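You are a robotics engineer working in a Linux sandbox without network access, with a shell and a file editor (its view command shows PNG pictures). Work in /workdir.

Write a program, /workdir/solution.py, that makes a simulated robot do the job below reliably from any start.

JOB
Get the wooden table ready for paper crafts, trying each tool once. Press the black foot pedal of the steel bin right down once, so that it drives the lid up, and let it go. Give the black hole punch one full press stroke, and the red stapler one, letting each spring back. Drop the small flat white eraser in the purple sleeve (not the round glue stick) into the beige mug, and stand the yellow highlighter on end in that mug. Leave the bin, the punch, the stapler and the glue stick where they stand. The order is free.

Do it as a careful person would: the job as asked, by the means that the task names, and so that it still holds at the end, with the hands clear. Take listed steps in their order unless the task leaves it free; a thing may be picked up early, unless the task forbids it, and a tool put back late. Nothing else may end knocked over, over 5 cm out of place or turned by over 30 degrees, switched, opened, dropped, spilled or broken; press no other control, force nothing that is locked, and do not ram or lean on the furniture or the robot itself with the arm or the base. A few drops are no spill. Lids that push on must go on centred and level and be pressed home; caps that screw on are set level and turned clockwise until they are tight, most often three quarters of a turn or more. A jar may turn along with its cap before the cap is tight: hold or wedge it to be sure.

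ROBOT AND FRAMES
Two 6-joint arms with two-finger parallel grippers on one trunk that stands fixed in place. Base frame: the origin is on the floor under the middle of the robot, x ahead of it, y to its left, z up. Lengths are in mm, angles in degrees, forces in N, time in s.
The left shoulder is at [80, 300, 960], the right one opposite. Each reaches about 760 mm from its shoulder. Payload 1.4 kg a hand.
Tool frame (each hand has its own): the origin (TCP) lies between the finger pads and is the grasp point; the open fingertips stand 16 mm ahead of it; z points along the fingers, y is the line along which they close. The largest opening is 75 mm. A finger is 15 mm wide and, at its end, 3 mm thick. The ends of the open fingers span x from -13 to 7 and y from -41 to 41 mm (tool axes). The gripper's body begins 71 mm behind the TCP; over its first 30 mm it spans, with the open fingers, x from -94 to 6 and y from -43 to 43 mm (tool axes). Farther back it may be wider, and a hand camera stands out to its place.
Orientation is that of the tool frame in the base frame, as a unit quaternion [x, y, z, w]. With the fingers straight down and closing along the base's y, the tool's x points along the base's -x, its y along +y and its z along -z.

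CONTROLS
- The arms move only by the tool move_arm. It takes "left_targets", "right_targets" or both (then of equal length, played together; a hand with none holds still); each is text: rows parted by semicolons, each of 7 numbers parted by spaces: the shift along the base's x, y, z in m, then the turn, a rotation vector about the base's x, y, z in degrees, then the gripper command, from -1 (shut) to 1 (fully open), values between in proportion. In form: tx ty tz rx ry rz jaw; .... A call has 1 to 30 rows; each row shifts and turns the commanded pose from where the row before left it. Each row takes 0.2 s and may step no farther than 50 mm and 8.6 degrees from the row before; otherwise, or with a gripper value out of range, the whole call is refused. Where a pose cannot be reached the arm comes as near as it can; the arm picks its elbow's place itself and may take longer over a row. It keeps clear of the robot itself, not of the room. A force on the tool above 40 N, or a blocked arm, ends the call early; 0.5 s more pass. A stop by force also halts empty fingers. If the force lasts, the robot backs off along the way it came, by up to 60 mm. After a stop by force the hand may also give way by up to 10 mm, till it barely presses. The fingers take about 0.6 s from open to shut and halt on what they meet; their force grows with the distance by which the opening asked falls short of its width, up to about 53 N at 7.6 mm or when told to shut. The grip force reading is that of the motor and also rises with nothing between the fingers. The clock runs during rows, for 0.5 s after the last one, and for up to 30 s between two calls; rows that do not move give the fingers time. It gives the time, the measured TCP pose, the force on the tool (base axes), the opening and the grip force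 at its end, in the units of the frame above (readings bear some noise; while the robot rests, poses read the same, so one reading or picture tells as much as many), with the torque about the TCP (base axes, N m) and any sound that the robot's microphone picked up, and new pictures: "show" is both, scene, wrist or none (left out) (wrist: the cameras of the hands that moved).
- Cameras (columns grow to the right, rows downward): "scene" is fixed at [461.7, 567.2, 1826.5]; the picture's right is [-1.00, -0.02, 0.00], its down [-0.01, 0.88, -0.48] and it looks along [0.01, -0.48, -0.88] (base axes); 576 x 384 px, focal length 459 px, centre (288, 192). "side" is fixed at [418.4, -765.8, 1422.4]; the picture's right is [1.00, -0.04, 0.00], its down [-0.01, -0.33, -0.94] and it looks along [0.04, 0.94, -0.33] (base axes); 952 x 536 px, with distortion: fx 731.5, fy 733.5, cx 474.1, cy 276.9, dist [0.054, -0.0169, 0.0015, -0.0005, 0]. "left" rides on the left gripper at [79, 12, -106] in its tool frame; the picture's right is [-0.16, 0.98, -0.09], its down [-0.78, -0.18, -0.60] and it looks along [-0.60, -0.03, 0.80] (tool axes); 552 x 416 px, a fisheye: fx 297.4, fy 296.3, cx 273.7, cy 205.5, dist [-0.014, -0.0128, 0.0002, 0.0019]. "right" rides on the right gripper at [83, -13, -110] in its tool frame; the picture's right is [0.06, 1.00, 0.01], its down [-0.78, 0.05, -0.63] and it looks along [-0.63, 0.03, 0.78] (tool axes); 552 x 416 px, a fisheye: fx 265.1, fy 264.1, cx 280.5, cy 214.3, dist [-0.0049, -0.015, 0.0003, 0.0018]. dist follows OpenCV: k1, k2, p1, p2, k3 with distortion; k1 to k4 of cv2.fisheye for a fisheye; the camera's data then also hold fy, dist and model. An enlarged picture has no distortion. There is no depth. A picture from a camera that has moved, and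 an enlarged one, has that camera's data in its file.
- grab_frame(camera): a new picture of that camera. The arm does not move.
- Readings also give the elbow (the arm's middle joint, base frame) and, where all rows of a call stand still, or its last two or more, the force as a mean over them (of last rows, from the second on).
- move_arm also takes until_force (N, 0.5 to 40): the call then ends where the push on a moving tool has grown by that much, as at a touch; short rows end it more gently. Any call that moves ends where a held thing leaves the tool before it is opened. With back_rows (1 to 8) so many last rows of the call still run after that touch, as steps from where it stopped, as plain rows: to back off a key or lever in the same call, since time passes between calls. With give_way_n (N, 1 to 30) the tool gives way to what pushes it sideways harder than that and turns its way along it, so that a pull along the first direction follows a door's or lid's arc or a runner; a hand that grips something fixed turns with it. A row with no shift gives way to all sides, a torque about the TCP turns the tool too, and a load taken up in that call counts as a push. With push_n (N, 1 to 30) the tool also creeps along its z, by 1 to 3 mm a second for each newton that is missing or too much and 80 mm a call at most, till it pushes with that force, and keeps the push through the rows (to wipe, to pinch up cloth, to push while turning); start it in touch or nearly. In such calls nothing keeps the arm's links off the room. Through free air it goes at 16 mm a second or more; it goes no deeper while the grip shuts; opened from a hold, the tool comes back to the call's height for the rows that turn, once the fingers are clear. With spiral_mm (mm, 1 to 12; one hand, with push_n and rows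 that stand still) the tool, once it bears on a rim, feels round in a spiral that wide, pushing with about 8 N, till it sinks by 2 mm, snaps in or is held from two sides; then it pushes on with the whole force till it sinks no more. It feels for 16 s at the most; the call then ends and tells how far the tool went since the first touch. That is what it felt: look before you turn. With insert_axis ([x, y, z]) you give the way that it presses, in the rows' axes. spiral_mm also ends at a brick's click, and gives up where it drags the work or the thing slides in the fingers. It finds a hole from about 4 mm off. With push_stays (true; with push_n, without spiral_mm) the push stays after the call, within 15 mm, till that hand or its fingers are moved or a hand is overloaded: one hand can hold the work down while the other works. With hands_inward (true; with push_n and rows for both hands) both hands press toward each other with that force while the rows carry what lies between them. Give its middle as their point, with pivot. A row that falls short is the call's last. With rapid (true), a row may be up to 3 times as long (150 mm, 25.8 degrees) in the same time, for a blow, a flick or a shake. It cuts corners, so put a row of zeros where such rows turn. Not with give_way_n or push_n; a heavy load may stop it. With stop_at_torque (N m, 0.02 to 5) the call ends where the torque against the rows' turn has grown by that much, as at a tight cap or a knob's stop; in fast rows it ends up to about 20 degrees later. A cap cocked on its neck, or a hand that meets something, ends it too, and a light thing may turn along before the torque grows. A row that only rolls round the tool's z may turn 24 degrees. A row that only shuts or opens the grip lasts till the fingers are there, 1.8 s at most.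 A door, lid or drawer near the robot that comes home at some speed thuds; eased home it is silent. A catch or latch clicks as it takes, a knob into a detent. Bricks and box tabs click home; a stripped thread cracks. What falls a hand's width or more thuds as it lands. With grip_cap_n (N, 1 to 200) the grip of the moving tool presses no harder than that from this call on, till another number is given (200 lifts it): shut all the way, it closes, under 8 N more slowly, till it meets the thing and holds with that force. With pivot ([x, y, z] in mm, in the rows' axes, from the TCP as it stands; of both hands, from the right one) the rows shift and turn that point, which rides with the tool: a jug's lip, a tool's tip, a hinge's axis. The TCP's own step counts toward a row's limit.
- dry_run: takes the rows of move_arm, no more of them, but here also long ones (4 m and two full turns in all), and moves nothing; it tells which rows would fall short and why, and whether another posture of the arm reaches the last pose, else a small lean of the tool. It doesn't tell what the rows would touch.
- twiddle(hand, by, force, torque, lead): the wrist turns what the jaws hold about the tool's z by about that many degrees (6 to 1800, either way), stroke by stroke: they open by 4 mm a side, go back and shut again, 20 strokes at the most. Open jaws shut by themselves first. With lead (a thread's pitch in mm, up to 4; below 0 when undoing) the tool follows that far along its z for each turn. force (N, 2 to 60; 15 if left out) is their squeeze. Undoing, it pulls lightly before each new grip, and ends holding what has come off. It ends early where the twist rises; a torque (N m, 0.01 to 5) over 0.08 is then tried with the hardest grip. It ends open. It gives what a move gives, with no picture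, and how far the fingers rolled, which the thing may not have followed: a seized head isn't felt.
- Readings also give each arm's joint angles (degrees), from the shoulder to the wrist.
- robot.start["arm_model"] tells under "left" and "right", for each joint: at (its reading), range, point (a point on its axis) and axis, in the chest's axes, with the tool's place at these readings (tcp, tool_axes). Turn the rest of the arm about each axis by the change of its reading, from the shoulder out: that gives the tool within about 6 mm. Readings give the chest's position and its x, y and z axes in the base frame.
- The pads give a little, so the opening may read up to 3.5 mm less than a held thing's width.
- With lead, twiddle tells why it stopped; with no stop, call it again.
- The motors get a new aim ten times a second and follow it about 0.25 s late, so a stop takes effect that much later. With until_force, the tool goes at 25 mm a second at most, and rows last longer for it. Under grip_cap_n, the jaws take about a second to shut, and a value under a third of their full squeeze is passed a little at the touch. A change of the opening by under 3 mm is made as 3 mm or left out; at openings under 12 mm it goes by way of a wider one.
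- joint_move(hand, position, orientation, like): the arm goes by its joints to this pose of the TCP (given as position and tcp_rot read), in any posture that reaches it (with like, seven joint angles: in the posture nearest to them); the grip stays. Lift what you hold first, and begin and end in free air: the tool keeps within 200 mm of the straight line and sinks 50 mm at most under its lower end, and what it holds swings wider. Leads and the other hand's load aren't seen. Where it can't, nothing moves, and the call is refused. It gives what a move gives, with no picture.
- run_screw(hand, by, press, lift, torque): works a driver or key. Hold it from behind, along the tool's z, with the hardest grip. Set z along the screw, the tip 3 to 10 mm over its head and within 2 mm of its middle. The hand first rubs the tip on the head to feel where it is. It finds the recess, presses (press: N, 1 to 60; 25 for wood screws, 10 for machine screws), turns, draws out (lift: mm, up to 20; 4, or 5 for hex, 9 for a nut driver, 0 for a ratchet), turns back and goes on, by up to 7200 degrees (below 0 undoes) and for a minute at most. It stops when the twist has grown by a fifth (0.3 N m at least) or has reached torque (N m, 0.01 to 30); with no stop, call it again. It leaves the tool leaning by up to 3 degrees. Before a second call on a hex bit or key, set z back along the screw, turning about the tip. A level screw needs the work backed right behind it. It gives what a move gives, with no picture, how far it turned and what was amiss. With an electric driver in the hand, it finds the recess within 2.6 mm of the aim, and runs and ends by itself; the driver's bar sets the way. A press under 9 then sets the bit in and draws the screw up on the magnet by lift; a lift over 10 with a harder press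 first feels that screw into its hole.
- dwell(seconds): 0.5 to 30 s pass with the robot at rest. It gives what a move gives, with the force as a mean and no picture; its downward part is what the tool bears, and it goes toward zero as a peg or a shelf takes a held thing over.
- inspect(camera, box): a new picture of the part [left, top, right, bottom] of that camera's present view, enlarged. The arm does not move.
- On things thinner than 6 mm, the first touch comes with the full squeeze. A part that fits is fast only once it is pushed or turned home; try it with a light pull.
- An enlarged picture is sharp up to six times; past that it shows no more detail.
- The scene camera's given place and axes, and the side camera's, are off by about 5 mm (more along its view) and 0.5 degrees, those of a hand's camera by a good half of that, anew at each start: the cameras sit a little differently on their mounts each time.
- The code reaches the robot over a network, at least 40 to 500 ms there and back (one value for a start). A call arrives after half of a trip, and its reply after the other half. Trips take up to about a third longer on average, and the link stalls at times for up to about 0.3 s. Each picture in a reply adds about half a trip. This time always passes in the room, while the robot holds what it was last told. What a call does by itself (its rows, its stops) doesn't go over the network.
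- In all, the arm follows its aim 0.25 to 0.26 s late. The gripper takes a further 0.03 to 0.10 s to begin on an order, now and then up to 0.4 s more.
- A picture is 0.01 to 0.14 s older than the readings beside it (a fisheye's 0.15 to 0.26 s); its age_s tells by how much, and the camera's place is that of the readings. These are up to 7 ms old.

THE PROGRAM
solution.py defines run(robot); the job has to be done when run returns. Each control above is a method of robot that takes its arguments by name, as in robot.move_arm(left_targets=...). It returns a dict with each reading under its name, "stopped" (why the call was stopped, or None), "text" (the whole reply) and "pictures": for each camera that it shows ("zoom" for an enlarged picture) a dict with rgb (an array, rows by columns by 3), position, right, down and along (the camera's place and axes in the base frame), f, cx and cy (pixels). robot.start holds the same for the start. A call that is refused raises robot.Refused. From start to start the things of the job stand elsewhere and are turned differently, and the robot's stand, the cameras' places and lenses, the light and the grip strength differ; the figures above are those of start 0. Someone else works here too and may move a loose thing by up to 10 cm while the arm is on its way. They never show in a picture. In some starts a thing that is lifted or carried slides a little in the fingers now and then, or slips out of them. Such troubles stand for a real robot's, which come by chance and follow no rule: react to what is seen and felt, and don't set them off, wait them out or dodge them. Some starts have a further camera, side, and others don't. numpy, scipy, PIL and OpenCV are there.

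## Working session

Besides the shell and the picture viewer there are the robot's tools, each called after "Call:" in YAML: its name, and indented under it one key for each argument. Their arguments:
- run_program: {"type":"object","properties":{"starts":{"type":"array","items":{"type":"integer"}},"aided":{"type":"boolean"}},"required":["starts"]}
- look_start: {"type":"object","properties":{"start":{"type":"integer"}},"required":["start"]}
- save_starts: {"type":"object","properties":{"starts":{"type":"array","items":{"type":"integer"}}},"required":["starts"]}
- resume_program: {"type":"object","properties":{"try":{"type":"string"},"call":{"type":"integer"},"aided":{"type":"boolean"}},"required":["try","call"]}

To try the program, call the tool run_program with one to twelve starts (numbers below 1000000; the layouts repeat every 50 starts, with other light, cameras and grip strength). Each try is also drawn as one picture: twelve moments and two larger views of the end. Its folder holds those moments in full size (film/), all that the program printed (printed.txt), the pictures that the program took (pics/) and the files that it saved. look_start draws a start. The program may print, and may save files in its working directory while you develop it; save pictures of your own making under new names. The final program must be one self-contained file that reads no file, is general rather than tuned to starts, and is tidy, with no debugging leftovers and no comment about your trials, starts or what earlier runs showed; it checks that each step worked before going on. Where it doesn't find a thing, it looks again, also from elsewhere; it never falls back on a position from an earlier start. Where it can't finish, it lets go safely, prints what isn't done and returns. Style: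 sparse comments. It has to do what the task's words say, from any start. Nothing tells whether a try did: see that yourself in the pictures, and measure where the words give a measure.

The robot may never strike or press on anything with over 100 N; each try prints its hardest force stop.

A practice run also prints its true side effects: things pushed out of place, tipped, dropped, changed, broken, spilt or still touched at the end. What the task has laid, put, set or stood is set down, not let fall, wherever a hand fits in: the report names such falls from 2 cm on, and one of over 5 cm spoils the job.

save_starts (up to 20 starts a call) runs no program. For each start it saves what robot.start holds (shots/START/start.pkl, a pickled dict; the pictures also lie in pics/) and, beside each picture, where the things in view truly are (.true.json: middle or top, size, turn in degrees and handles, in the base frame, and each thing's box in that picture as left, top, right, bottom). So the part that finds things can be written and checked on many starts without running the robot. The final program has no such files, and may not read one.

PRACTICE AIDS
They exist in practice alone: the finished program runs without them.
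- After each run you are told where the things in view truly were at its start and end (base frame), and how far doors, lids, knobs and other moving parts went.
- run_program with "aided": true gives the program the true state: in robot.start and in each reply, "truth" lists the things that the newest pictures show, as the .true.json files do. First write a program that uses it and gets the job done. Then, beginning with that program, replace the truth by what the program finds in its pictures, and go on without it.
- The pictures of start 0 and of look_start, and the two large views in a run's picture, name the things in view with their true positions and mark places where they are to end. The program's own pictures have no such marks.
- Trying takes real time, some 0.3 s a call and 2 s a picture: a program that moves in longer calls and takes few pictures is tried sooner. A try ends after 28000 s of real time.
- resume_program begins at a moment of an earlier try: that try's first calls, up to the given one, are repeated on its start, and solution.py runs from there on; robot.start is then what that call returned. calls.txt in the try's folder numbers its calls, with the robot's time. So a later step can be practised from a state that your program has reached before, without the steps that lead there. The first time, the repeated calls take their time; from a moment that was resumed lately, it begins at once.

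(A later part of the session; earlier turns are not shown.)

Call:
run_program:
  starts: [501,504,507,511,513,517,520,523,526,529,531,535]

```text
start 501: the program ran to its end; ended at 265 s after 155 calls; force stops 0; side effects: none; picture: runs/057_start501/film.png
truly, at the start (base frame, mm): trash can pedal middle [714.0, -323.0, 949.0], turned to -0.0 degrees (shut 0.0, open 6.0); hole punch lever middle [757.0, 21.0, 967.0], turned to -0.0 degrees (shut 0.0, open 16.0); stapler arm middle [617.0, -59.0, 951.0], turned to -0.0 degrees (shut 0.0, open 9.0); eraser middle [549.0, 62.0, 916.0], turned -104.0 degrees; cart mug top [693.0, 140.0, 915.0], turned 71.0 degrees; highlighter middle [594.0, 293.0, 918.0], turned -141.0 degrees; stapler middle [616.0, -58.0, 926.0], turned -64.0 degrees; mug middle [699.0, 157.0, 960.0], turned 71.0 degrees
truly, at the end (base frame, mm): trash can pedal middle [714.0, -323.0, 949.0], turned to -0.0 degrees (shut 0.0, open 6.0); hole punch lever middle [757.0, 21.0, 967.0], turned to -0.0 degrees (shut 0.0, open 16.0); stapler arm middle [617.0, -59.0, 951.0], turned to -0.0 degrees (shut 0.0, open 9.0); eraser middle [697.0, 129.0, 921.0], turned 6.0 degrees; cart mug top [693.0, 140.0, 915.0], turned 71.0 degrees; highlighter middle [693.0, 126.0, 971.0], turned -64.0 degrees; stapler middle [616.0, -58.0, 926.0], turned -64.0 degrees; mug middle [699.0, 157.0, 960.0], turned 71.0 degrees
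truly, parts that move: trash can pedal turns from 0 (shut) to 6 (open) degrees: -0 at the start, -0 to 6.5 on the way, -0 at the end; hole punch lever turns from 0 (shut) to 16 (open) degrees: -0 at the start, -0 to 16 on the way, -0 at the end; stapler arm turns from 0 (shut) to 9 (open) degrees: -0 at the start, -0 to 9 on the way, -0 at the end; trash can lid turns from 0 (shut) to 94 (open) degrees: -0 at the start, -0 to 13.1 on the way, -0 at the end
Done.

start 504: the program ran to its end; ended at 291 s after 166 calls; force stops 0; side effects: none; picture: runs/057_start504/film.png
truly, at the start (base frame, mm): trash can pedal middle [555.0, -235.0, 944.0], turned to -0.0 degrees (shut 0.0, open 6.0); hole punch lever middle [611.0, -107.0, 961.0], turned to -0.0 degrees (shut 0.0, open 16.0); stapler arm middle [444.0, -184.0, 947.0], turned to -0.0 degrees (shut 0.0, open 9.0); eraser middle [396.0, 43.0, 911.0], turned -131.0 degrees; cart mug top [503.0, 38.0, 910.0], turned -50.0 degrees; highlighter middle [592.0, 143.0, 913.0], turned -23.0 degrees; stapler middle [444.0, -183.0, 921.0], turned -111.0 degrees; mug middle [515.0, 24.0, 955.0], turned -50.0 degrees; trash can middle [666.0, -335.0, 1077.0], turned -132.0 degrees; hole punch middle [620.0, -102.0, 923.0], turned -62.0 degrees
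truly, at the end (base frame, mm): trash can pedal middle [555.0, -235.0, 944.0], turned to -0.0 degrees (shut 0.0, open 6.0); hole punch lever middle [611.0, -107.0, 961.0], turned to -0.0 degrees (shut 0.0, open 16.0); stapler arm middle [444.0, -184.0, 947.0], turned to -0.0 degrees (shut 0.0, open 9.0); eraser middle [516.0, 41.0, 916.0], turned -78.0 degrees; cart mug top [503.0, 38.0, 910.0], turned -50.0 degrees; highlighter middle [481.0, 43.0, 971.0], turned -22.0 degrees; stapler middle [444.0, -183.0, 921.0], turned -111.0 degrees; mug middle [515.0, 24.0, 955.0], turned -50.0 degrees; trash can middle [666.0, -335.0, 1077.0], turned -132.0 degrees; hole punch middle [620.0, -102.0, 923.0], turned -62.0 degrees; trash can lid middle [665.0, -334.0, 1268.0], turned to -0.0 degrees (shut 0.0, open 94.0)
truly, parts that move: trash can pedal turns from 0 (shut) to 6 (open) degrees: -0 at the start, -0 to 6.5 on the way, -0 at the end; hole punch lever turns from 0 (shut) to 16 (open) degrees: -0 at the start, -0 to 16 on the way, -0 at the end; stapler arm turns from 0 (shut) to 9 (open) degrees: -0 at the start, -0 to 9 on the way, -0 at the end; trash can lid turns from 0 (shut) to 94 (open) degrees: -0 at the start, -0 to 29.2 on the way, -0 at the end
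Done.

start 507: the program ran to its end; ended at 236 s after 152 calls; force stops 0; side effects: none; picture: runs/057_start507/film.png
truly, at the start (base frame, mm): trash can pedal middle [596.0, -463.0, 946.0], turned to -0.0 degrees (shut 0.0, open 6.0); hole punch lever middle [637.0, -112.0, 964.0], turned to -0.0 degrees (shut 0.0, open 16.0); stapler arm middle [503.0, -194.0, 949.0], turned to -0.0 degrees (shut 0.0, open 9.0); eraser middle [424.0, -17.0, 912.0], turned -34.0 degrees; cart mug top [553.0, 28.0, 912.0], turned 34.0 degrees; highlighter middle [463.0, 241.0, 915.0], turned -85.0 degrees; stapler middle [502.0, -193.0, 923.0], turned -52.0 degrees; mug middle [568.0, 38.0, 957.0], turned 34.0 degrees; hole punch middle [647.0, -111.0, 925.0], turned -81.0 degrees; trash can middle [709.0, -364.0, 1079.0], turned -49.0 degrees
truly, at the end (base frame, mm): trash can pedal middle [596.0, -463.0, 946.0], turned to -0.0 degrees (shut 0.0, open 6.0); hole punch lever middle [637.0, -112.0, 964.0], turned to -0.0 degrees (shut 0.0, open 16.0); stapler arm middle [503.0, -194.0, 949.0], turned to -0.0 degrees (shut 0.0, open 9.0); eraser middle [553.0, 19.0, 917.0], turned 3.0 degrees; cart mug top [553.0, 28.0, 912.0], turned 34.0 degrees; highlighter middle [562.0, 22.0, 967.0], turned 120.0 degrees; stapler middle [502.0, -193.0, 923.0], turned -52.0 degrees; mug middle [568.0, 38.0, 957.0], turned 34.0 degrees; trash can middle [709.0, -364.0, 1079.0], turned -49.0 degrees; hole punch middle [647.0, -111.0, 925.0], turned -81.0 degrees
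truly, parts that move: trash can pedal turns from 0 (shut) to 6 (open) degrees: -0 at the start, -0 to 6.5 on the way, -0 at the end; hole punch lever turns from 0 (shut) to 16 (open) degrees: -0 at the start, -0 to 16 on the way, -0 at the end; stapler arm turns from 0 (shut) to 9 (open) degrees: -0 at the start, -0 to 9 on the way, -0 at the end; trash can lid turns from 0 (shut) to 94 (open) degrees: -0 at the start, -0 to 22.3 on the way, -0 at the end
Done.

start 511: the program ran to its end; ended at 974 s after 370 calls; force stops 0; side effects: none; picture: runs/057_start511/film.png
truly, at the start (base frame, mm): trash can pedal middle [663.0, 21.0, 938.0], turned to -0.0 degrees (shut 0.0, open 6.0); hole punch lever middle [695.0, 108.0, 955.0], turned to -0.0 degrees (shut 0.0, open 16.0); stapler arm middle [546.0, 48.0, 937.0], turned to -0.0 degrees (shut 0.0, open 9.0); eraser middle [488.0, 182.0, 904.0], turned -55.0 degrees; highlighter middle [562.0, 407.0, 907.0], turned -122.0 degrees; mug middle [608.0, 267.0, 949.0], turned 38.0 degrees; stapler middle [545.0, 50.0, 913.0], turned -71.0 degrees; trash can middle [752.0, -100.0, 1071.0], turned -144.0 degrees; hole punch middle [700.0, 116.0, 917.0], turned -31.0 degrees
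truly, at the end (base frame, mm): trash can pedal middle [663.0, 21.0, 938.0], turned to -0.0 degrees (shut 0.0, open 6.0); hole punch lever middle [695.0, 108.0, 955.0], turned to -0.0 degrees (shut 0.0, open 16.0); stapler arm middle [546.0, 48.0, 937.0], turned to -0.0 degrees (shut 0.0, open 9.0); eraser middle [592.0, 241.0, 909.0], turned 2.0 degrees; cart mug top [593.0, 256.0, 904.0], turned 38.0 degrees; highlighter middle [595.0, 272.0, 965.0], turned 27.0 degrees; mug middle [608.0, 267.0, 949.0], turned 38.0 degrees; stapler middle [545.0, 50.0, 913.0], turned -71.0 degrees
truly, parts that move: trash can pedal turns from 0 (shut) to 6 (open) degrees: -0 at the start, -0 to 6.5 on the way, -0 at the end; hole punch lever turns from 0 (shut) to 16 (open) degrees: -0 at the start, -0 to -0 on the way, -0 at the end; stapler arm turns from 0 (shut) to 9 (open) degrees: -0 at the start, -0 to 9 on the way, -0 at the end; trash can lid turns from 0 (shut) to 94 (open) degrees: -0 at the start, -0 to 8.7 on the way, -0 at the end
the hole punch is not to be seen
the hole punch is not to be seen
the hole punch is not to be seen
the hole punch is not to be seen
Not done: pressing the hole punch

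start 513: the program ran to its end; ended at 339 s after 199 calls; force stops 0; side effects: none; picture: runs/057_start513/film.png
truly, at the start (base frame, mm): trash can pedal middle [532.0, -417.0, 939.0], turned to -0.0 degrees (shut 0.0, open 6.0); hole punch lever middle [695.0, -63.0, 954.0], turned to -0.0 degrees (shut 0.0, open 16.0); stapler arm middle [520.0, -141.0, 940.0], turned to -0.0 degrees (shut 0.0, open 9.0); eraser middle [453.0, -28.0, 906.0], turned 54.0 degrees; cart mug top [590.0, 95.0, 905.0], turned 81.0 degrees; highlighter middle [532.0, 273.0, 908.0], turned -19.0 degrees; mug middle [593.0, 113.0, 950.0], turned 81.0 degrees; stapler middle [521.0, -140.0, 916.0], turned -119.0 degrees; trash can middle [648.0, -321.0, 1072.0], turned -50.0 degrees
truly, at the end (base frame, mm): trash can pedal middle [532.0, -417.0, 939.0], turned to -0.0 degrees (shut 0.0, open 6.0); hole punch lever middle [696.0, -63.0, 954.0], turned to -0.0 degrees (shut 0.0, open 16.0); stapler arm middle [520.0, -141.0, 940.0], turned to -0.0 degrees (shut 0.0, open 9.0); eraser middle [582.0, 92.0, 911.0], turned -141.0 degrees; cart mug top [590.0, 95.0, 905.0], turned 81.0 degrees; highlighter middle [611.0, 73.0, 966.0], turned -49.0 degrees; stapler middle [521.0, -140.0, 916.0], turned -119.0 degrees; trash can middle [648.0, -321.0, 1072.0], turned -50.0 degrees; mug middle [593.0, 113.0, 950.0], turned 81.0 degrees; trash can lid middle [647.0, -322.0, 1263.0], turned to -0.0 degrees (shut 0.0, open 94.0)
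truly, parts that move: trash can pedal turns from 0 (shut) to 6 (open) degrees: -0 at the start, -0 to 6.5 on the way, -0 at the end; hole punch lever turns from 0 (shut) to 16 (open) degrees: -0 at the start, -0 to 16 on the way, -0 at the end; stapler arm turns from 0 (shut) to 9 (open) degrees: -0 at the start, -0 to 9 on the way, -0 at the end; trash can lid turns from 0 (shut) to 94 (open) degrees: -0 at the start, -0 to 20.4 on the way, -0 at the end
the left arm stopped in row 6 (left hand): the held thing left the tool; the commanded pose is now the measured one
Done.

start 517: the program ran to its end; ended at 295 s after 183 calls; force stops 0; side effects: none; picture: runs/057_start517/film.png
truly, at the start (base frame, mm): trash can pedal middle [519.0, -279.0, 930.0], turned to -0.0 degrees (shut 0.0, open 6.0); hole punch lever middle [661.0, -9.0, 945.0], turned to -0.0 degrees (shut 0.0, open 16.0); stapler arm middle [487.0, -63.0, 934.0], turned to -0.0 degrees (shut 0.0, open 9.0); eraser middle [458.0, 77.0, 897.0], turned -118.0 degrees; cart mug top [514.0, 189.0, 896.0], turned -44.0 degrees; highlighter middle [507.0, 388.0, 900.0], turned -171.0 degrees; mug middle [527.0, 176.0, 941.0], turned -44.0 degrees; stapler middle [488.0, -62.0, 908.0], turned -141.0 degrees; trash can middle [654.0, -214.0, 1064.0], turned -64.0 degrees
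truly, at the end (base frame, mm): trash can pedal middle [519.0, -279.0, 930.0], turned to -0.0 degrees (shut 0.0, open 6.0); hole punch lever middle [661.0, -9.0, 945.0], turned to -0.0 degrees (shut 0.0, open 16.0); stapler arm middle [487.0, -63.0, 934.0], turned to -0.0 degrees (shut 0.0, open 9.0); eraser middle [523.0, 174.0, 902.0], turned 25.0 degrees; cart mug top [514.0, 189.0, 896.0], turned -44.0 degrees; highlighter middle [505.0, 195.0, 957.0], turned -29.0 degrees; mug middle [527.0, 176.0, 941.0], turned -44.0 degrees; stapler middle [488.0, -62.0, 908.0], turned -141.0 degrees; trash can middle [654.0, -214.0, 1064.0], turned -64.0 degrees; trash can lid middle [653.0, -215.0, 1254.0], turned to -0.0 degrees (shut 0.0, open 94.0)
truly, parts that move: trash can pedal turns from 0 (shut) to 6 (open) degrees: -0 at the start, -0 to 6.5 on the way, -0 at the end; hole punch lever turns from 0 (shut) to 16 (open) degrees: -0 at the start, -0 to 16 on the way, -0 at the end; stapler arm turns from 0 (shut) to 9 (open) degrees: -0 at the start, -0 to 9 on the way, -0 at the end; trash can lid turns from 0 (shut) to 94 (open) degrees: -0 at the start, -0 to 25 on the way, -0 at the end
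the left arm stopped in row 5 (left hand): the held thing left the tool; the commanded pose is now the measured one
Done.

start 520: the program ran to its end; ended at 357 s after 200 calls; force stops 0; side effects: none; picture: runs/057_start520/film.png
truly, at the start (base frame, mm): trash can pedal middle [651.0, -351.0, 937.0], turned to -0.0 degrees (shut 0.0, open 6.0); hole punch lever middle [771.0, 64.0, 952.0], turned to -0.0 degrees (shut 0.0, open 16.0); stapler arm middle [613.0, -9.0, 938.0], turned to -0.0 degrees (shut 0.0, open 9.0); eraser middle [542.0, 136.0, 904.0], turned 11.0 degrees; cart mug top [728.0, 297.0, 903.0], turned -172.0 degrees; highlighter middle [586.0, 413.0, 907.0], turned 38.0 degrees; mug middle [710.0, 294.0, 948.0], turned -172.0 degrees; stapler middle [613.0, -8.0, 914.0], turned -114.0 degrees
truly, at the end (base frame, mm): trash can pedal middle [651.0, -351.0, 937.0], turned to -0.0 degrees (shut 0.0, open 6.0); hole punch lever middle [771.0, 64.0, 952.0], turned to -0.0 degrees (shut 0.0, open 16.0); stapler arm middle [613.0, -9.0, 938.0], turned to -0.0 degrees (shut 0.0, open 9.0); eraser middle [720.0, 303.0, 909.0], turned -30.0 degrees; cart mug top [728.0, 297.0, 903.0], turned -172.0 degrees; highlighter middle [720.0, 281.0, 964.0], turned 11.0 degrees; stapler middle [613.0, -8.0, 914.0], turned -114.0 degrees; mug middle [710.0, 294.0, 948.0], turned -172.0 degrees
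truly, parts that move: trash can pedal turns from 0 (shut) to 6 (open) degrees: -0 at the start, -0 to 6.5 on the way, -0 at the end; hole punch lever turns from 0 (shut) to 16 (open) degrees: -0 at the start, -0 to 16 on the way, -0 at the end; stapler arm turns from 0 (shut) to 9 (open) degrees: -0 at the start, -0 to 9 on the way, -0 at the end; trash can lid turns from 0 (shut) to 94 (open) degrees: -0 at the start, -0 to 17.2 on the way, -0 at the end
the eraser left the hand over the mug and shows nowhere else, so the mug's wall hides it
Done.

start 523: the program ran to its end; ended at 310 s after 169 calls; force stops 0; side effects: none; picture: runs/057_start523/film.png
truly, at the start (base frame, mm): trash can pedal middle [528.0, -220.0, 933.0], turned to -0.0 degrees (shut 0.0, open 6.0); hole punch lever middle [692.0, 61.0, 950.0], turned to -0.0 degrees (shut 0.0, open 16.0); stapler arm middle [521.0, 4.0, 937.0], turned to -0.0 degrees (shut 0.0, open 9.0); eraser middle [487.0, 160.0, 900.0], turned 139.0 degrees; cart mug top [638.0, 291.0, 899.0], turned -32.0 degrees; highlighter middle [582.0, 398.0, 902.0], turned -123.0 degrees; mug middle [653.0, 281.0, 944.0], turned -32.0 degrees; stapler middle [523.0, 5.0, 911.0], turned -148.0 degrees; trash can middle [672.0, -262.0, 1066.0], turned -106.0 degrees
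truly, at the end (base frame, mm): trash can pedal middle [528.0, -220.0, 933.0], turned to -0.0 degrees (shut 0.0, open 6.0); hole punch lever middle [693.0, 61.0, 950.0], turned to -0.0 degrees (shut 0.0, open 16.0); stapler arm middle [521.0, 4.0, 937.0], turned to -0.0 degrees (shut 0.0, open 9.0); eraser middle [643.0, 279.0, 905.0], turned -167.0 degrees; cart mug top [638.0, 291.0, 899.0], turned -32.0 degrees; highlighter middle [621.0, 304.0, 960.0], turned -8.0 degrees; mug middle [653.0, 281.0, 944.0], turned -32.0 degrees; stapler middle [523.0, 5.0, 911.0], turned -148.0 degrees; trash can middle [672.0, -262.0, 1066.0], turned -106.0 degrees; trash can lid middle [671.0, -262.0, 1257.0], turned to -0.0 degrees (shut 0.0, open 94.0)
truly, parts that move: trash can pedal turns from 0 (shut) to 6 (open) degrees: -0 at the start, -0 to 6.5 on the way, -0 at the end; hole punch lever turns from 0 (shut) to 16 (open) degrees: -0 at the start, -0 to 16 on the way, -0 at the end; stapler arm turns from 0 (shut) to 9 (open) degrees: -0 at the start, -0 to 9 on the way, -0 at the end; trash can lid turns from 0 (shut) to 94 (open) degrees: -0 at the start, -0 to 20.1 on the way, -0 at the end
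Done.

start 526: the program ran to its end; ended at 283 s after 171 calls; force stops 0; side effects: none; picture: runs/057_start526/film.png
truly, at the start (base frame, mm): trash can pedal middle [684.0, -456.0, 945.0], turned to -0.0 degrees (shut 0.0, open 6.0); hole punch lever middle [807.0, -114.0, 962.0], turned to -0.0 degrees (shut 0.0, open 16.0); stapler arm middle [651.0, -179.0, 947.0], turned to -0.0 degrees (shut 0.0, open 9.0); eraser middle [593.0, -82.0, 912.0], turned -177.0 degrees; cart mug top [716.0, 20.0, 911.0], turned -10.0 degrees; highlighter middle [698.0, 244.0, 915.0], turned -43.0 degrees; mug middle [734.0, 17.0, 956.0], turned -10.0 degrees
truly, at the end (base frame, mm): trash can pedal middle [684.0, -456.0, 945.0], turned to -0.0 degrees (shut 0.0, open 6.0); hole punch lever middle [807.0, -114.0, 962.0], turned to -0.0 degrees (shut 0.0, open 16.0); stapler arm middle [651.0, -180.0, 947.0], turned to -0.0 degrees (shut 0.0, open 9.0); eraser middle [726.0, 5.0, 922.0], turned -156.0 degrees; cart mug top [716.0, 21.0, 911.0], turned -10.0 degrees; highlighter middle [721.0, 28.0, 972.0], turned 22.0 degrees; stapler middle [652.0, -178.0, 922.0], turned -105.0 degrees
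truly, parts that move: trash can pedal turns from 0 (shut) to 6 (open) degrees: -0 at the start, -0 to 6.5 on the way, -0 at the end; hole punch lever turns from 0 (shut) to 16 (open) degrees: -0 at the start, -0 to 16 on the way, -0 at the end; stapler arm turns from 0 (shut) to 9 (open) degrees: -0 at the start, -0 to 9 on the way, -0 at the end; trash can lid turns from 0 (shut) to 94 (open) degrees: -0 at the start, -0 to 10.3 on the way, -0 at the end
the left arm fell short of its aim
Done.

start 529: the program ran to its end; ended at 325 s after 185 calls; force stops 0; side effects: none; picture: runs/057_start529/film.png
truly, at the start (base frame, mm): trash can pedal middle [600.0, -344.0, 948.0], turned to -0.0 degrees (shut 0.0, open 6.0); hole punch lever middle [709.0, -78.0, 963.0], turned to -0.0 degrees (shut 0.0, open 16.0); stapler arm middle [560.0, -151.0, 948.0], turned to -0.0 degrees (shut 0.0, open 9.0); eraser middle [516.0, -8.0, 914.0], turned -63.0 degrees; cart mug top [576.0, 154.0, 914.0], turned 148.0 degrees; highlighter middle [673.0, 259.0, 917.0], turned -152.0 degrees; mug middle [561.0, 164.0, 959.0], turned 148.0 degrees; stapler middle [561.0, -150.0, 924.0], turned -105.0 degrees
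truly, at the end (base frame, mm): trash can pedal middle [600.0, -344.0, 948.0], turned to -0.0 degrees (shut 0.0, open 6.0); hole punch lever middle [709.0, -78.0, 963.0], turned to -0.0 degrees (shut 0.0, open 16.0); stapler arm middle [560.0, -151.0, 948.0], turned to -0.0 degrees (shut 0.0, open 9.0); eraser middle [583.0, 155.0, 919.0], turned 29.0 degrees; cart mug top [576.0, 154.0, 914.0], turned 148.0 degrees; highlighter middle [590.0, 133.0, 975.0], turned -68.0 degrees; stapler middle [561.0, -150.0, 924.0], turned -105.0 degrees; mug middle [561.0, 164.0, 959.0], turned 148.0 degrees
truly, parts that move: trash can pedal turns from 0 (shut) to 6 (open) degrees: -0 at the start, -0 to 6.5 on the way, -0 at the end; hole punch lever turns from 0 (shut) to 16 (open) degrees: -0 at the start, -0 to 16 on the way, -0 at the end; stapler arm turns from 0 (shut) to 9 (open) degrees: -0 at the start, -0 to 9 on the way, -0 at the end; trash can lid turns from 0 (shut) to 94 (open) degrees: -0 at the start, -0 to 20 on the way, -0 at the end
Done.

start 531: the program ran to its end; ended at 274 s after 175 calls; force stops 0; side effects: none; picture: runs/057_start531/film.png
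truly, at the start (base frame, mm): trash can pedal middle [522.0, -346.0, 932.0], turned to -0.0 degrees (shut 0.0, open 6.0); hole punch lever middle [698.0, -4.0, 951.0], turned to -0.0 degrees (shut 0.0, open 16.0); stapler arm middle [545.0, -50.0, 937.0], turned to -0.0 degrees (shut 0.0, open 9.0); eraser middle [503.0, 84.0, 899.0], turned -37.0 degrees; cart mug top [622.0, 131.0, 898.0], turned 23.0 degrees; highlighter middle [608.0, 323.0, 902.0], turned 80.0 degrees; mug middle [639.0, 138.0, 943.0], turned 23.0 degrees; stapler middle [546.0, -48.0, 910.0], turned -134.0 degrees; trash can middle [668.0, -312.0, 1066.0], turned -77.0 degrees; glue stick middle [807.0, 165.0, 938.0], turned 126.0 degrees; hole punch middle [707.0, -9.0, 912.0], turned -117.0 degrees
truly, at the end (base frame, mm): trash can pedal middle [522.0, -346.0, 932.0], turned to -0.0 degrees (shut 0.0, open 6.0); hole punch lever middle [698.0, -4.0, 951.0], turned to -0.0 degrees (shut 0.0, open 16.0); stapler arm middle [545.0, -50.0, 937.0], turned to -0.0 degrees (shut 0.0, open 9.0); eraser middle [621.0, 137.0, 904.0], turned -49.0 degrees; cart mug top [622.0, 131.0, 898.0], turned 23.0 degrees; highlighter middle [601.0, 122.0, 959.0], turned -37.0 degrees; stapler middle [546.0, -49.0, 910.0], turned -134.0 degrees; trash can middle [668.0, -312.0, 1066.0], turned -77.0 degrees; mug middle [639.0, 138.0, 943.0], turned 23.0 degrees; trash can lid middle [667.0, -312.0, 1256.0], turned to -0.0 degrees (shut 0.0, open 94.0)
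truly, parts that move: trash can pedal turns from 0 (shut) to 6 (open) degrees: -0 at the start, -0 to 6.5 on the way, -0 at the end; hole punch lever turns from 0 (shut) to 16 (open) degrees: -0 at the start, -0 to 16 on the way, -0 at the end; stapler arm turns from 0 (shut) to 9 (open) degrees: -0 at the start, -0 to 9 on the way, -0 at the end; trash can lid turns from 0 (shut) to 94 (open) degrees: -0 at the start, -0 to 16.5 on the way, -0 at the end
Done.

start 535: the program ran to its end; ended at 258 s after 139 calls; force stops 0; side effects: none; picture: runs/057_start535/film.png
truly, at the start (base frame, mm): trash can pedal middle [615.0, -291.0, 933.0], turned to -0.0 degrees (shut 0.0, open 6.0); hole punch lever middle [732.0, 52.0, 948.0], turned to -0.0 degrees (shut 0.0, open 16.0); stapler arm middle [558.0, -27.0, 935.0], turned to -0.0 degrees (shut 0.0, open 9.0); eraser middle [501.0, 109.0, 899.0], turned 153.0 degrees; highlighter middle [583.0, 372.0, 902.0], turned 56.0 degrees; mug middle [633.0, 174.0, 944.0], turned 2.0 degrees; stapler middle [557.0, -26.0, 910.0], turned -69.0 degrees; trash can middle [757.0, -241.0, 1066.0], turned -71.0 degrees; hole punch middle [737.0, 44.0, 911.0], turned -149.0 degrees
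truly, at the end (base frame, mm): trash can pedal middle [615.0, -291.0, 933.0], turned to -0.0 degrees (shut 0.0, open 6.0); hole punch lever middle [732.0, 52.0, 948.0], turned to -0.0 degrees (shut 0.0, open 16.0); stapler arm middle [558.0, -27.0, 935.0], turned to -0.0 degrees (shut 0.0, open 9.0); eraser middle [626.0, 180.0, 904.0], turned 120.0 degrees; cart mug top [615.0, 173.0, 899.0], turned 2.0 degrees; highlighter middle [596.0, 168.0, 960.0], turned -44.0 degrees; mug middle [633.0, 174.0, 944.0], turned 2.0 degrees; stapler middle [557.0, -26.0, 910.0], turned -69.0 degrees
truly, parts that move: trash can pedal turns from 0 (shut) to 6 (open) degrees: -0 at the start, -0 to 6.5 on the way, -0 at the end; hole punch lever turns from 0 (shut) to 16 (open) degrees: -0 at the start, -0 to 16 on the way, -0 at the end; stapler arm turns from 0 (shut) to 9 (open) degrees: -0 at the start, -0 to 9 on the way, -0 at the end; trash can lid turns from 0 (shut) to 94 (open) degrees: -0 at the start, -0 to 20.8 on the way, -0 at the end
Done.
```

```bash
cd /workdir && cat src/40_view.py src/50_scene.py
```

```text
# Pictures.

COLOURS = ['red', 'purple', 'yellow', 'dark', 'cream', 'pale', 'dusky']
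CIRCLE = turn(2, np.arange(0, 360, 20) * DEG)[:, 0]
Outline = namedtuple('Outline', 'points normals colours parts')


def colour_maps(rgb):
    """How much of each colour a pixel has, scaled so that a thing stands out from the wood by 1 or more."""
    r, g, b = np.moveaxis(cv2.GaussianBlur(rgb.astype(np.float32), (0, 0), .7), 2, 0)
    light = np.maximum(np.maximum(r, g), b) + 40
    return np.vstack([np.clip(((r - g - .7 * abs(g - b)) / light - .12) / .16, 0, 3),
                      np.clip((np.minimum(b - g, 2.5 * (r - g)) / light - .02) / .16, 0, 3),
                      np.clip((g - b - abs(r - g)) / (light + 100) / .09, 0, 3),
                      -np.log(np.maximum(r + abs(r - b), 25) + 30) / .27,
                      (np.log(g + 30) + 20 * (g - .6 * r - .4 * b) / (g + 50)) / .55,
                      (2 * b - r) / (light + 20) / .12,
                      (np.log(.6 * b + .4 * r + 15) - 1.2 * np.log(g + 15)) / .24])


def sample(image, pixels):
    return cv2.remap(image, pixels.astype(np.float32), None, cv2.INTER_LINEAR, borderValue=np.nan)


def axes_across(ray):
    first = unit(np.cross(ray, [.001, .002, 1]))
    return np.array([first, np.cross(unit(ray), first)])


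def pierces(part, eye, points, beyond, grown):
    """Whether the rays from the eye to the points, lengthened by the factor beyond, meet the part."""
    rate = (points - eye) @ part.planes[:, :3].T + 1e-9
    crossing = (grown - part.planes[:, :3] @ eye - part.planes[:, 3]) / rate
    return np.where(rate < 0, crossing, 0).max(1) < np.where(rate > 0, crossing, beyond).min(1)


class View:
    """A picture with its camera. Pictures from one place share a station."""

    def __init__(self, picture, station):
        self.station = station
        self.maps = colour_maps(picture['rgb'])
        self.height, self.width = picture['rgb'].shape[:2]
        self.focal = np.array([picture['f'], picture.get('fy', picture['f'])])
        self.centre = np.array([picture['cx'], picture['cy']]) - .5
        self.fisheye, self.dist = picture.get('model') == 'fisheye', picture.get('dist', np.zeros(5))
        self.eye = np.array(picture['position'], float)
        self.axes = Rotation.from_matrix(np.c_[picture['right'], picture['down'], picture['along']]).as_matrix()
        self.blind = np.full((self.height, self.width), np.nan, np.float32)
        self.blind[2:-2, 2:-2] = 0
        if self.fisheye:
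            rows, columns = np.indices(self.blind.shape)
            self.blind[np.hypot(columns - self.centre[0], rows - self.centre[1]) > .99 * self.focal[0]] = np.nan

    def project(self, points):
        x, y, z = np.moveaxis((points - self.eye) @ self.axes, -1, 0)
        if self.fisheye:
            r = np.hypot(x, y) + 1e-9
            angle = np.arctan2(r, z)
            gain = angle / r * np.polyval([*self.dist[::-1], 1], np.minimum(angle, 1.3) ** 2)
            return np.stack([x * gain, y * gain], -1) * self.focal + self.centre
        k1, k2, p1, p2, k3 = self.dist
        x, y = x / np.maximum(z, 20), y / np.maximum(z, 20)
        r = np.minimum(x * x + y * y, 1.5)
        gain = np.polyval([k3, k2, k1, 1], r) + 2 * (p1 * y + p2 * x)
        return np.stack([x * gain + p2 * r, y * gain + p1 * r], -1) * self.focal + self.centre

    def grain(self, point):
        """A pixel's width at this point."""
        return length(point - self.eye) / self.focal[0]

    def blot(self, mask, loop):
        cv2.fillPoly(mask, [np.clip(self.project(loop), -1e4, 1e4).round().astype(np.int32)], np.nan)

    def hide_balls(self, centres, radii):
        for centre, radius in zip(centres, radii):
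            ray = centre - self.eye
            if ray @ self.axes[:, 2] > radius + 25:
                self.blot(self.blind, centre + (radius + 4 + length(ray) / 70) * CIRCLE[:, :2] @ axes_across(ray))

    def rim(self, corners, spacing):
        """Points along the outline of a convex body as seen from here, and their outward normals."""
        middle, rays = corners.mean(0), corners - self.eye
        ahead = middle - self.eye
        flat = rays @ axes_across(ahead).T / np.maximum(rays @ ahead / (ahead @ ahead), .05)[:, None]
        loop = cv2.convexHull(flat.astype(np.float32), returnPoints=False).ravel()
        loop = np.r_[loop, loop[0]]
        way = np.r_[0, np.cumsum(length(np.diff(flat[loop], axis=0)))]
        share, side = np.modf(np.interp(np.arange(spacing / 2, way[-1], spacing), way, np.arange(len(way))))
        start, end = corners[loop[side.astype(int)]], corners[loop[side.astype(int) + 1]]
        points = start + share[:, None] * (end - start)
        normals = unit(np.cross(end - start, points - self.eye))
        return points, normals * np.sign(((points - middle) * normals).sum(1))[:, None]

    def outline(self, shape, origin, axes, spacing=4):
        """The rims of a shape's parts, less what other parts hide or continue in the same colour."""
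        inverse = np.linalg.inv(axes).T
        eye, pieces = (self.eye - origin) @ inverse, []
        for number, part in enumerate(shape.parts):
            if not part.colour:
                continue
            points, normals = self.rim(origin + part.corners @ axes.T, spacing)
            shown = np.ones(len(points), bool)
            for other in shape.parts:
                if other is not part and other.colour == part.colour:
                    shown &= ~pierces(other, eye, (points + 1.5 * normals - origin) @ inverse, 9, 0)
                elif other is not part:
                    shown &= ~pierces(other, eye, (points - origin) @ inverse, 1, -1)
            count = shown.sum()
            pieces.append((points[shown], normals[shown], np.full(count, COLOURS.index(part.colour)),
                           np.full(count, number)))
        return Outline(*map(np.concatenate, zip(*pieces)))

    def colour(self, colours, pixels, blind):
        return sample(self.maps, pixels + np.multiply.outer(colours, [0, self.height])) + sample(blind, pixels)

    def contrast(self, outline, blind, width, shifts=np.zeros((1, 2))):
        """For each shift in pixels and each point of the outline: 1 at a clear edge, 0 at none, NaN if unseen."""
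        if not len(outline.points):
            return np.zeros((len(shifts), 0))
        width = max(width, 1.6 * self.grain(outline.points[0]))
        pixels = (self.project(outline.points + d * outline.normals) for d in (-width, width))
        inner, outer = (self.colour(outline.colours, side + shifts[:, None], blind) for side in pixels)
        return np.clip(inner - outer, -.3, 1)

    def slide(self, outline, blind, reach, width):
        """The evidence for the outline where it fits best within reach, and the shift in pixels to there."""
        if not len(outline.points):
            return 0., np.zeros(2)
        grain = self.grain(outline.points[0])
        shifts = disc_grid(reach, max(width, 1.2 * grain))
        evidence = np.nansum(self.contrast(outline, blind, width, shifts / grain) - .35, 1)
        best = np.argmax(evidence - .15 * np.abs(evidence) * (length(shifts) / reach) ** 2)
        return evidence[best], shifts[best] / grain

    def edges(self, outline, blind, shift, reach):
        """How far outside each point the picture's edge lies, and how strong it is."""
        grain = self.grain(outline.points[0])
        step = max(grain, 1) / 4
        across = np.arange(-int(2 * reach / step) - 5, int(2 * reach / step) + 6) * step
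        pixels = self.project(outline.points + across[:, None, None] * outline.normals) + shift
        profile = self.colour(outline.colours, pixels, blind)
        fall = np.nan_to_num(profile[:-10] - profile[10:]) * np.exp(-(across[5:-5, None] / reach) ** 2 / 4)
        peak = np.maximum(fall - .7 * fall.max(0), 0) + 1e-9
        return across[5:-5] @ peak / peak.sum(0), np.clip(fall.max(0), 0, 1) * np.isfinite(profile[len(across) // 2])

    def displaced(self, points, shift):
        """The points, moved across their rays so that they show so many pixels farther."""
        across = axes_across(points.mean(0) - self.eye)
        slopes = self.project(points[:, None] + across) - self.project(points)[:, None]
        return points + (shift @ np.linalg.inv(slopes)) @ across


# What is known of the table and the things on it.

WORK_AREA = np.stack(np.meshgrid(np.arange(-150., 1150, 4), np.arange(-1100., 1100, 4), indexing='ij'), -1)
JOINT_ERROR = np.array([.4, .5, .5, 2.2, 2, 2]) * DEG
IN_SHADE = {ERASER: COLOURS.index('dusky'), HIGHLIGHTER: COLOURS.index('yellow')}
Sighting = namedtuple('Sighting', 'view thing points planes weights noise')


def mount_error(shift, degrees):
    return np.diag([shift, shift, 2.2 * shift] + [degrees * DEG] * 3)


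def arm_error(arm):
    """The errors of the joints and the root, which nearly cancel at the TCP in the resting posture."""
    p = arm.pose(arm.reading + np.eye(7, 6) * JOINT_ERROR)[0]
    return np.block([[np.diag(JOINT_ERROR), np.zeros((6, 3))], [(p[6] - p[:6]).T, 2.5 * np.eye(3)]])


def twisted(p, R, twist):
    return p + R @ twist[:3], R @ cv2.Rodrigues(twist[3:])[0]


def grade(contrast):
    """What share of an outline shows, and how well that share matches."""
    shown = np.isfinite(contrast).sum()
    return shown / max(len(contrast), 20), np.nansum(contrast) / max(shown, 1)


class Thing:
    """A shape with its place: x, y, yaw and scale."""

    def __init__(self, shape, place):
        self.shape, self.place, self.columns = shape, np.array(place, float), None

    def frame(self, table):
        return np.r_[self.place[:2], table], turn(2, self.place[2]) * self.place[3]

    def point(self, table, x=0., z=0.):
        origin, axes = self.frame(table)
        return origin + axes @ [x, 0, z]

    def corners(self, table):
        origin, axes = self.frame(table)
        return [origin + part.corners @ axes.T for part in self.shape.parts]

    def blocks(self, table):
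        yaw, scale = self.place[2:]
        return [Block(*self.point(table, part.middle[0])[:2], yaw, *scale * part.half[:2], scale * part.rounding,
                      table + scale * part.corners[:, 2].max(), part.wall, table + scale * part.corners[:, 2].min())
                for part in self.shape.parts]


class Fingers(Thing):
    """The open fingers, in the tool frame."""

    def __init__(self):
        super().__init__(OPEN_FINGERS, [0, 0, 0, 1])

    def frame(self, table):
        return np.zeros(3), np.eye(3)


class Scene:
    def __init__(self, arms):
        self.arms = arms
        self.state, self.prior, self.firmness, self.covariance = np.zeros(0), np.zeros(0), *np.zeros((2, 0, 0))
        self.table_column = self.unknown(np.diag([30]), 900)
        self.arm_columns = {arm: self.unknown(arm_error(arm)) for arm in arms}
        self.mount_columns = {arm.side: self.unknown(mount_error(1.7, .25)) for arm in arms}
        self.mount_columns.update({camera: self.unknown(mount_error(3.5, .4)) for camera in ('scene', 'side')})
        self.things, self.views, self.sightings, self.on_table = {}, [], [], []

    @property
    def table(self):
        return self.state[0]

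    def unknown(self, errors, guess=0.):
        guess, covariance = guess + np.zeros(len(errors)), errors @ errors.T
        self.state, self.prior = np.r_[self.state, guess], np.r_[self.prior, guess]
        self.firmness = block_diag(self.firmness, np.linalg.inv(covariance))
        self.covariance = block_diag(self.covariance, covariance)
        return np.arange(len(self.state) - len(errors), len(self.state))

    def table_block(self):
        return Block(0, 0, 0, 5000, 5000, 0, self.table)

    def blocks(self, but=None):
        return [block for name, thing in self.things.items() if name != but for block in thing.blocks(self.table)]

    def forget_views(self):
        for view in self.views:
            view.maps = view.blind = None
        self.views = []

    def add_view(self, camera, picture):
        arm = next((arm for arm in self.arms if arm.side == camera), None)
        view = View(picture, (camera, *np.round(picture['position'] / 40)))
        view.arm, view.columns, view.mount = arm, self.mount_columns[camera], (view.eye, view.axes)
        if arm:
            p, R = arm.pose(arm.reading)
            view.reading, view.mount = arm.reading, ((view.eye + arm.root - arm.nominal_root - p) @ R, R.T @ view.axes)
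            view.columns = np.r_[view.columns, self.unknown(mount_error(1, .15)), self.arm_columns[arm]]
            if arm.opening > WIDEST - 1:
                self.calibrate(camera, picture, view.mount)
        self.place_camera(view)
        for arm in self.arms:
            view.hide_balls(*arm.balls(arm.q, arm.opening))
        self.views.append(view)
        return view

    def calibrate(self, camera, picture, mount):
        """Learns how a hand's camera sits on its mount from where the open fingers show."""
        view = View(picture, None)
        view.arm, view.columns, view.mount = None, self.mount_columns[camera], mount
        self.place_camera(view)
        self.fit([view], [Fingers()])
        view.maps = view.blind = None

    def place_camera(self, view):
        """Sets the camera's pose from the state, and its shift and turn for a change in each unknown."""
        values = self.state[view.columns]
        if view.arm:
            p, R = view.arm.pose(view.reading + values[12:18] + 1e-5 * np.eye(7, 6))
            eye, axes = twisted(*view.mount, values[:6] + values[6:12])
            eyes, view.axes = p + R @ eye + values[18:] + view.arm.nominal_root - view.arm.root, R[-1] @ axes
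            view.eye = eyes[-1]
            by_mount = block_diag(view.axes, view.axes)
            by_joints = np.c_[eyes[:6] - view.eye, Rotation.from_matrix(R[:6] @ R[-1].T).as_rotvec()].T / 1e-5
            view.slopes = np.c_[by_mount, by_mount, by_joints, np.eye(6, 3)]
        else:
            view.eye, view.axes = twisted(*view.mount, values)
            view.slopes = block_diag(view.axes, view.axes)

    def set_state(self, state):
        self.state = state
        for arm, columns in self.arm_columns.items():
            arm.offsets, arm.root = state[columns[:6]], arm.nominal_root + state[columns[6:]]
        for view in {*self.views, *(sighting.view for sighting in self.sightings)}:
            self.place_camera(view)
        for thing in {sighting.thing for sighting in self.sightings if sighting.thing.columns is not None}:
            thing.place = state[thing.columns]

    def misfit(self, view, thing, points, normals):
        """The points' distances from planes through the eye, their slopes, and the unknowns these belong to."""
        rays, arms = points - view.eye, points - thing.point(self.table)
        by_table = normals @ (thing.point(1) - thing.point(0))
        slopes = np.c_[by_table, np.c_[-normals, np.cross(normals, rays)] @ view.slopes]
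        columns = np.r_[self.table_column, view.columns]
        if thing.columns is not None:
            slopes = np.c_[slopes, normals[:, :2], np.cross(arms, normals)[:, 2], (arms * normals).sum(1)]
            columns = np.r_[columns, thing.columns]
        return (rays * normals).sum(1), slopes, columns

    def solve(self, patience):
        for outlier in patience:
            matrix, pull = self.firmness.copy(), self.firmness @ (self.prior - self.state)
            for view, thing, points, planes, weights, noise in self.sightings:
                origin, axes = thing.frame(self.table)
                misfit, slopes, columns = self.misfit(view, thing, origin + points @ axes.T, planes @ view.axes.T)
                weighted = slopes.T * weights / (noise ** 2 + (misfit / outlier) ** 2)
                matrix[np.ix_(columns, columns)] += weighted @ slopes
                pull[columns] -= weighted @ misfit
            self.covariance = np.linalg.inv(matrix)
            self.set_state(self.state + self.covariance @ pull)

    def doubt(self, view, thing):
        """How far from where it is expected the thing may show in this view."""
        point = thing.point(self.table)
        _, slopes, columns = self.misfit(view, thing, np.array([point, point]), axes_across(point - view.eye))
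        return min(45, 3 + 2.5 * np.sqrt(np.trace(slopes @ self.covariance[np.ix_(columns, columns)] @ slopes.T)))

    def mask(self, view, things):
        blind = view.blind.copy()
        for thing in things:
            for corners in thing.corners(self.table):
                points, normals = view.rim(corners, 6)
                view.blot(blind, points + 3 * normals)
        return blind

    def blind_to(self, view, thing):
        """The view's mask, with the things that stand before this one."""
        distance = length(thing.place[:2] - view.eye[:2])
        return self.mask(view, [other for name, other in self.things.items()
                                if name != thing.shape.name and length(other.place[:2] - view.eye[:2]) < distance])

    def in_view(self, view, thing):
        point = thing.point(self.table, z=thing.shape.spots[0].z)
        if thing.shape.name == MUG and unit(view.eye - point)[2] < .2:
            return False
        margin, pixel = thing.shape.radius / view.grain(point), view.project(point)
        return (pixel > -margin).all() and (pixel < [view.width + margin, view.height + margin]).all()

    def sight(self, view, thing, search):
        """Measures the thing's edges in this view, after a search nearby if asked."""
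        self.sightings = [s for s in self.sightings if s.view is not view or s.thing is not thing]
        if not self.in_view(view, thing):
            return
        origin, axes = thing.frame(self.table)
        outline, blind, grain = view.outline(thing.shape, origin, axes), self.blind_to(view, thing), view.grain(origin)
        shift = view.slide(outline, blind, self.doubt(view, thing), 3)[1] if search else np.zeros(2)
        share, match = grade(view.contrast(outline, blind, 3, shift[None])[0])
        if share > .25 and match > .45:
            outward, strength = view.edges(outline, blind, shift, (2.5 if search else 1.2) + grain / 2)
            rays = unit(view.displaced(outline.points + outward[:, None] * outline.normals, shift) - view.eye)
            planes = unit(outline.normals - rays * (rays * outline.normals).sum(1)[:, None]) @ view.axes
            weights = strength ** 2 * min(.25, 12 / (strength ** 2).sum())
            points = (outline.points - origin) @ np.linalg.inv(axes).T
            self.sightings.append(Sighting(view, thing, points, planes, weights, .6 + .4 * grain))

    def fit(self, views, things):
        for search, patience in ((True, (30, 6, 2)), (True, (6, 2)), (False, (2, 1.5))):
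            for view, thing in itertools.product(views, things):
                self.sight(view, thing, search)
            self.solve(patience)

    def verdict(self, view, thing, reach=0):
        """Whether the view shows the thing in its place, or within reach of it: yes 1, no -1, can't tell 0."""
        if not self.in_view(view, thing):
            return 0
        outline, blind = view.outline(thing.shape, *thing.frame(self.table)), self.blind_to(view, thing)
        shift = view.slide(outline, blind, reach, 2)[1] if reach else np.zeros(2)
        contrast = view.contrast(outline, blind, 3, shift[None])[0]
        share, match = grade(contrast[outline.parts == 0])
        overall = grade(contrast)[1]
        there = share > .35 and match > thing.shape.faintest and overall > max(.5, 1.1 - match)
        return int(there) - int(share > .6 and max(match, overall) < .4)

    def votes(self, name, reach=0):
        return sum(self.verdict(view, self.things[name], reach) for view in self.views)

    def mouth(self, view):
        """The view's mask for what shows through the mug's mouth."""
        outside = np.zeros_like(view.blind)
        view.blot(outside, self.things[MUG].point(self.table, z=MUG_RIM) + 43 * CIRCLE)
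        return np.where(np.isnan(outside), view.blind, np.float32(np.nan))

    def shows_in_mug(self, view, name):
        colour = np.split(view.maps, len(COLOURS))[IN_SHADE[name]][np.isfinite(self.mouth(view))]
        grain = view.grain(self.things[MUG].point(self.table, z=MUG_RIM / 2))
        return len(colour) > 0 and (colour > np.median(colour) + .95).sum() * grain ** 2 > 60

    def on_mug_floor(self, view, name):
        """Where the thing lies or stands in the mug, as a block about the mug's middle."""
        floor, blind, fits = self.things[MUG].point(self.table, z=MUG_FLOOR), self.mouth(view), []
        half, faces = np.array(SIZES[name]) / 2, [*turn(1, [0, -90 * DEG, 90 * DEG]), turn(0, 90 * DEG)]
        for yaw, face in itertools.product(np.arange(0, 360, 10) * DEG, faces):
            axes, (a, b, rise) = turn(2, yaw) @ face, abs(face) @ half
            outline = view.outline(shape_of(name), floor + rise * UP - half[2] * axes[:, 2], axes)
            outline.colours[outline.parts == 0] = IN_SHADE[name]
            evidence, shift = view.slide(outline, blind, 44 - a / 1.5, 2)
            ray = view.displaced(floor + rise * UP[None], shift)[0] - view.eye
            middle = view.eye + ray * (floor[2] + rise - view.eye[2]) / ray[2] - floor
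            overhang = length(abs(middle @ turn(2, yaw))[:2] + [a, b]) - 46
            fits.append((evidence - 2 * max(overhang, 0), Block(*middle[:2], yaw, a, b, 0, MUG_RIM, 0, -MUG_RIM)))
        return max(fits)[1]

    def in_hand(self, arm, hold):
        """The hold that fits the views best, if the thing has swung or clearly slid between the fingers."""
        (p, R), size = arm.pose(arm.q), SIZES[hold.name]

        def outline(view, swing, slide, flip):
            changed = hold.changed(swing * DEG, slide)
            axes = R @ turn(1, -changed.angle) @ turn(2, flip * DEG)
            return view.outline(shape_of(hold.name), p + R @ changed.middle - size.height / 2 * axes[:, 2], axes)

        def fits(*change):
            return [view.slide(outline(view, *change), view.blind, 3 if view.arm else 6, 2) for view in self.views]

        def match(shifts, *change):
            return sum(np.nansum(view.contrast(outline(view, *change), view.blind, 2, shift[None]) - .35)
                       for view, shift in zip(self.views, shifts))

        swing, slide, flip, slides = 0, 0, 0, grid(range(-96, 49, 3), (0, 180))
        for swings in (np.arange(-39, 40, 3), np.arange(-3, 3.1, 1.5)):
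            swing = max(swing + swings, key=lambda s: sum(fit[0] for fit in fits(s, slide, flip)) - abs(s) / 10)
            shifts = [shift for _, shift in fits(swing, slide, flip)]
            slide, flip = max(slides, key=lambda s: match(shifts, swing, *s) - abs(s[0]) ** .5 / 2)
        return hold.changed(swing * DEG, slide if abs(slide) > 12 else 0)

    def places(self, shape, spot, count):
        """Where on the table the views agree best that this spot of colour lies."""
        points = np.dstack([WORK_AREA, np.full(WORK_AREA.shape[:2], self.table + spot.z)])
        span = np.arange(-int(spot.ring / 4 + spot.width), int(spot.ring / 4 + spot.width) + 1) * 4.
        off = (np.hypot(*np.meshgrid(span, span)) - spot.ring) / spot.width
        kernels = [kernel / kernel.sum() for kernel in (np.exp(-off ** 2), np.exp(-off ** 2 / 4))]
        votes = np.zeros(points.shape[:2], np.float32)
        for view in self.views:
            blind = self.mask(view, [thing for name, thing in self.things.items() if name != shape.name])
            colour = view.colour(COLOURS.index(spot.colour), view.project(points), blind)
            layers = np.dstack([np.nan_to_num(colour), np.isfinite(colour)]).astype(np.float32)
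            if spot.slim:
                broad = cv2.morphologyEx(np.nan_to_num(colour, nan=9), cv2.MORPH_OPEN, np.ones((11, 11)))
                layers[..., 0] = np.maximum(layers[..., 0] - broad, 0)
            inner, outer = (cv2.filter2D(layers, -1, kernel) for kernel in kernels)
            excess = np.maximum(inner[..., 0] - inner[..., 1] * outer[..., 0] / np.maximum(outer[..., 1], .01), 0)
            votes += excess / (excess + .5)
        votes[np.min([length(WORK_AREA - arm.root[:2]) for arm in self.arms], 0) > 1000] = 0
        for block in TRUNK + self.blocks(but=shape.name):
            votes[block.footprint().gap(points) < 10 + spot.ring] = 0
        peaks = np.flatnonzero((votes == cv2.dilate(votes, np.ones((15, 15)))) & (votes > .01))
        return list(WORK_AREA.reshape(-1, 2)[peaks[np.argsort(-votes.flat[peaks])[:count]]])

    def guess(self, shape, spot, place):
        """The evidence for the shape with its spot near this place, and the thing turned as fits best."""
        unturned = Thing(shape, [*place, 0, 1])
        views = [(view, self.blind_to(view, unturned), 8 + spot.width / 4 + self.doubt(view, unturned))
                 for view in self.views if self.in_view(view, unturned)]

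        def evidence(yaw, width):
            thing = Thing(shape, [*place - spot.x * turn(2, yaw)[:2, 0], yaw, 1])
            outlines = (view.outline(shape, *thing.frame(self.table), 7) for view, _, _ in views)
            return sum(max(view.slide(outline, blind, reach, width)[0], 0)
                       for outline, (view, blind, reach) in zip(outlines, views)), thing

        step = min(14 / shape.radius, 20 * DEG)
        coarse = sorted(np.arange(0, 2 * np.pi, step), key=lambda yaw: -evidence(yaw, 5)[0])[:4]
        return max((evidence(yaw + change * step, 3) for yaw in coarse for change in (-1 / 3, 0, 1 / 3)),
                   key=lambda pair: pair[0])

    def adopt(self, thing):
        """Fits a guessed thing to the views, and keeps it if it stands free and shows from two stations."""
        thing.columns = self.unknown(np.diag([12, 12, .15, thing.shape.size_error]), thing.place)
        before = self.state, self.covariance, self.sightings
        self.fit(self.views, [thing])
        verdicts = [self.verdict(view, thing) for view in self.views]
        stations = {view.station for view, verdict in zip(self.views, verdicts) if verdict > 0}
        free = all(block.footprint().gap(thing.point(self.table)) > 5 for block in self.blocks(but=thing.shape.name))
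        if free and len(stations) > 1 and sum(verdicts) > 0:
            self.things[thing.shape.name] = thing
            self.on_table += thing.corners(self.table)
            return True
        state, self.covariance, self.sightings = before
        self.set_state(state)
        return False

    def leads(self, name, count):
        """Shapes, spots and places to try for a thing, the likeliest first."""
        shapes = {spot: shape for shape in SHAPES if shape.name == name for spot in shape.spots}
        ranked = [(rank, shape, spot, place) for spot, shape in shapes.items()
                  for rank, place in enumerate(self.places(shape, spot, count))]
        return [lead[1:] for lead in sorted(ranked, key=lambda lead: lead[0])]

    def find(self, name):
        for shape, spot, place in self.leads(name, 3):
            rivals = [other for other in SHAPES
                      if other is not shape and other.spots[0].colour == spot.colour == 'purple']
            guesses = [self.guess(shape, spot, place)] + [self.guess(other, other.spots[0], place) for other in rivals]
            thing = max(guesses, key=lambda pair: pair[0])[1]
            if thing.shape.name == name and self.adopt(thing):
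                return True
        return False
```

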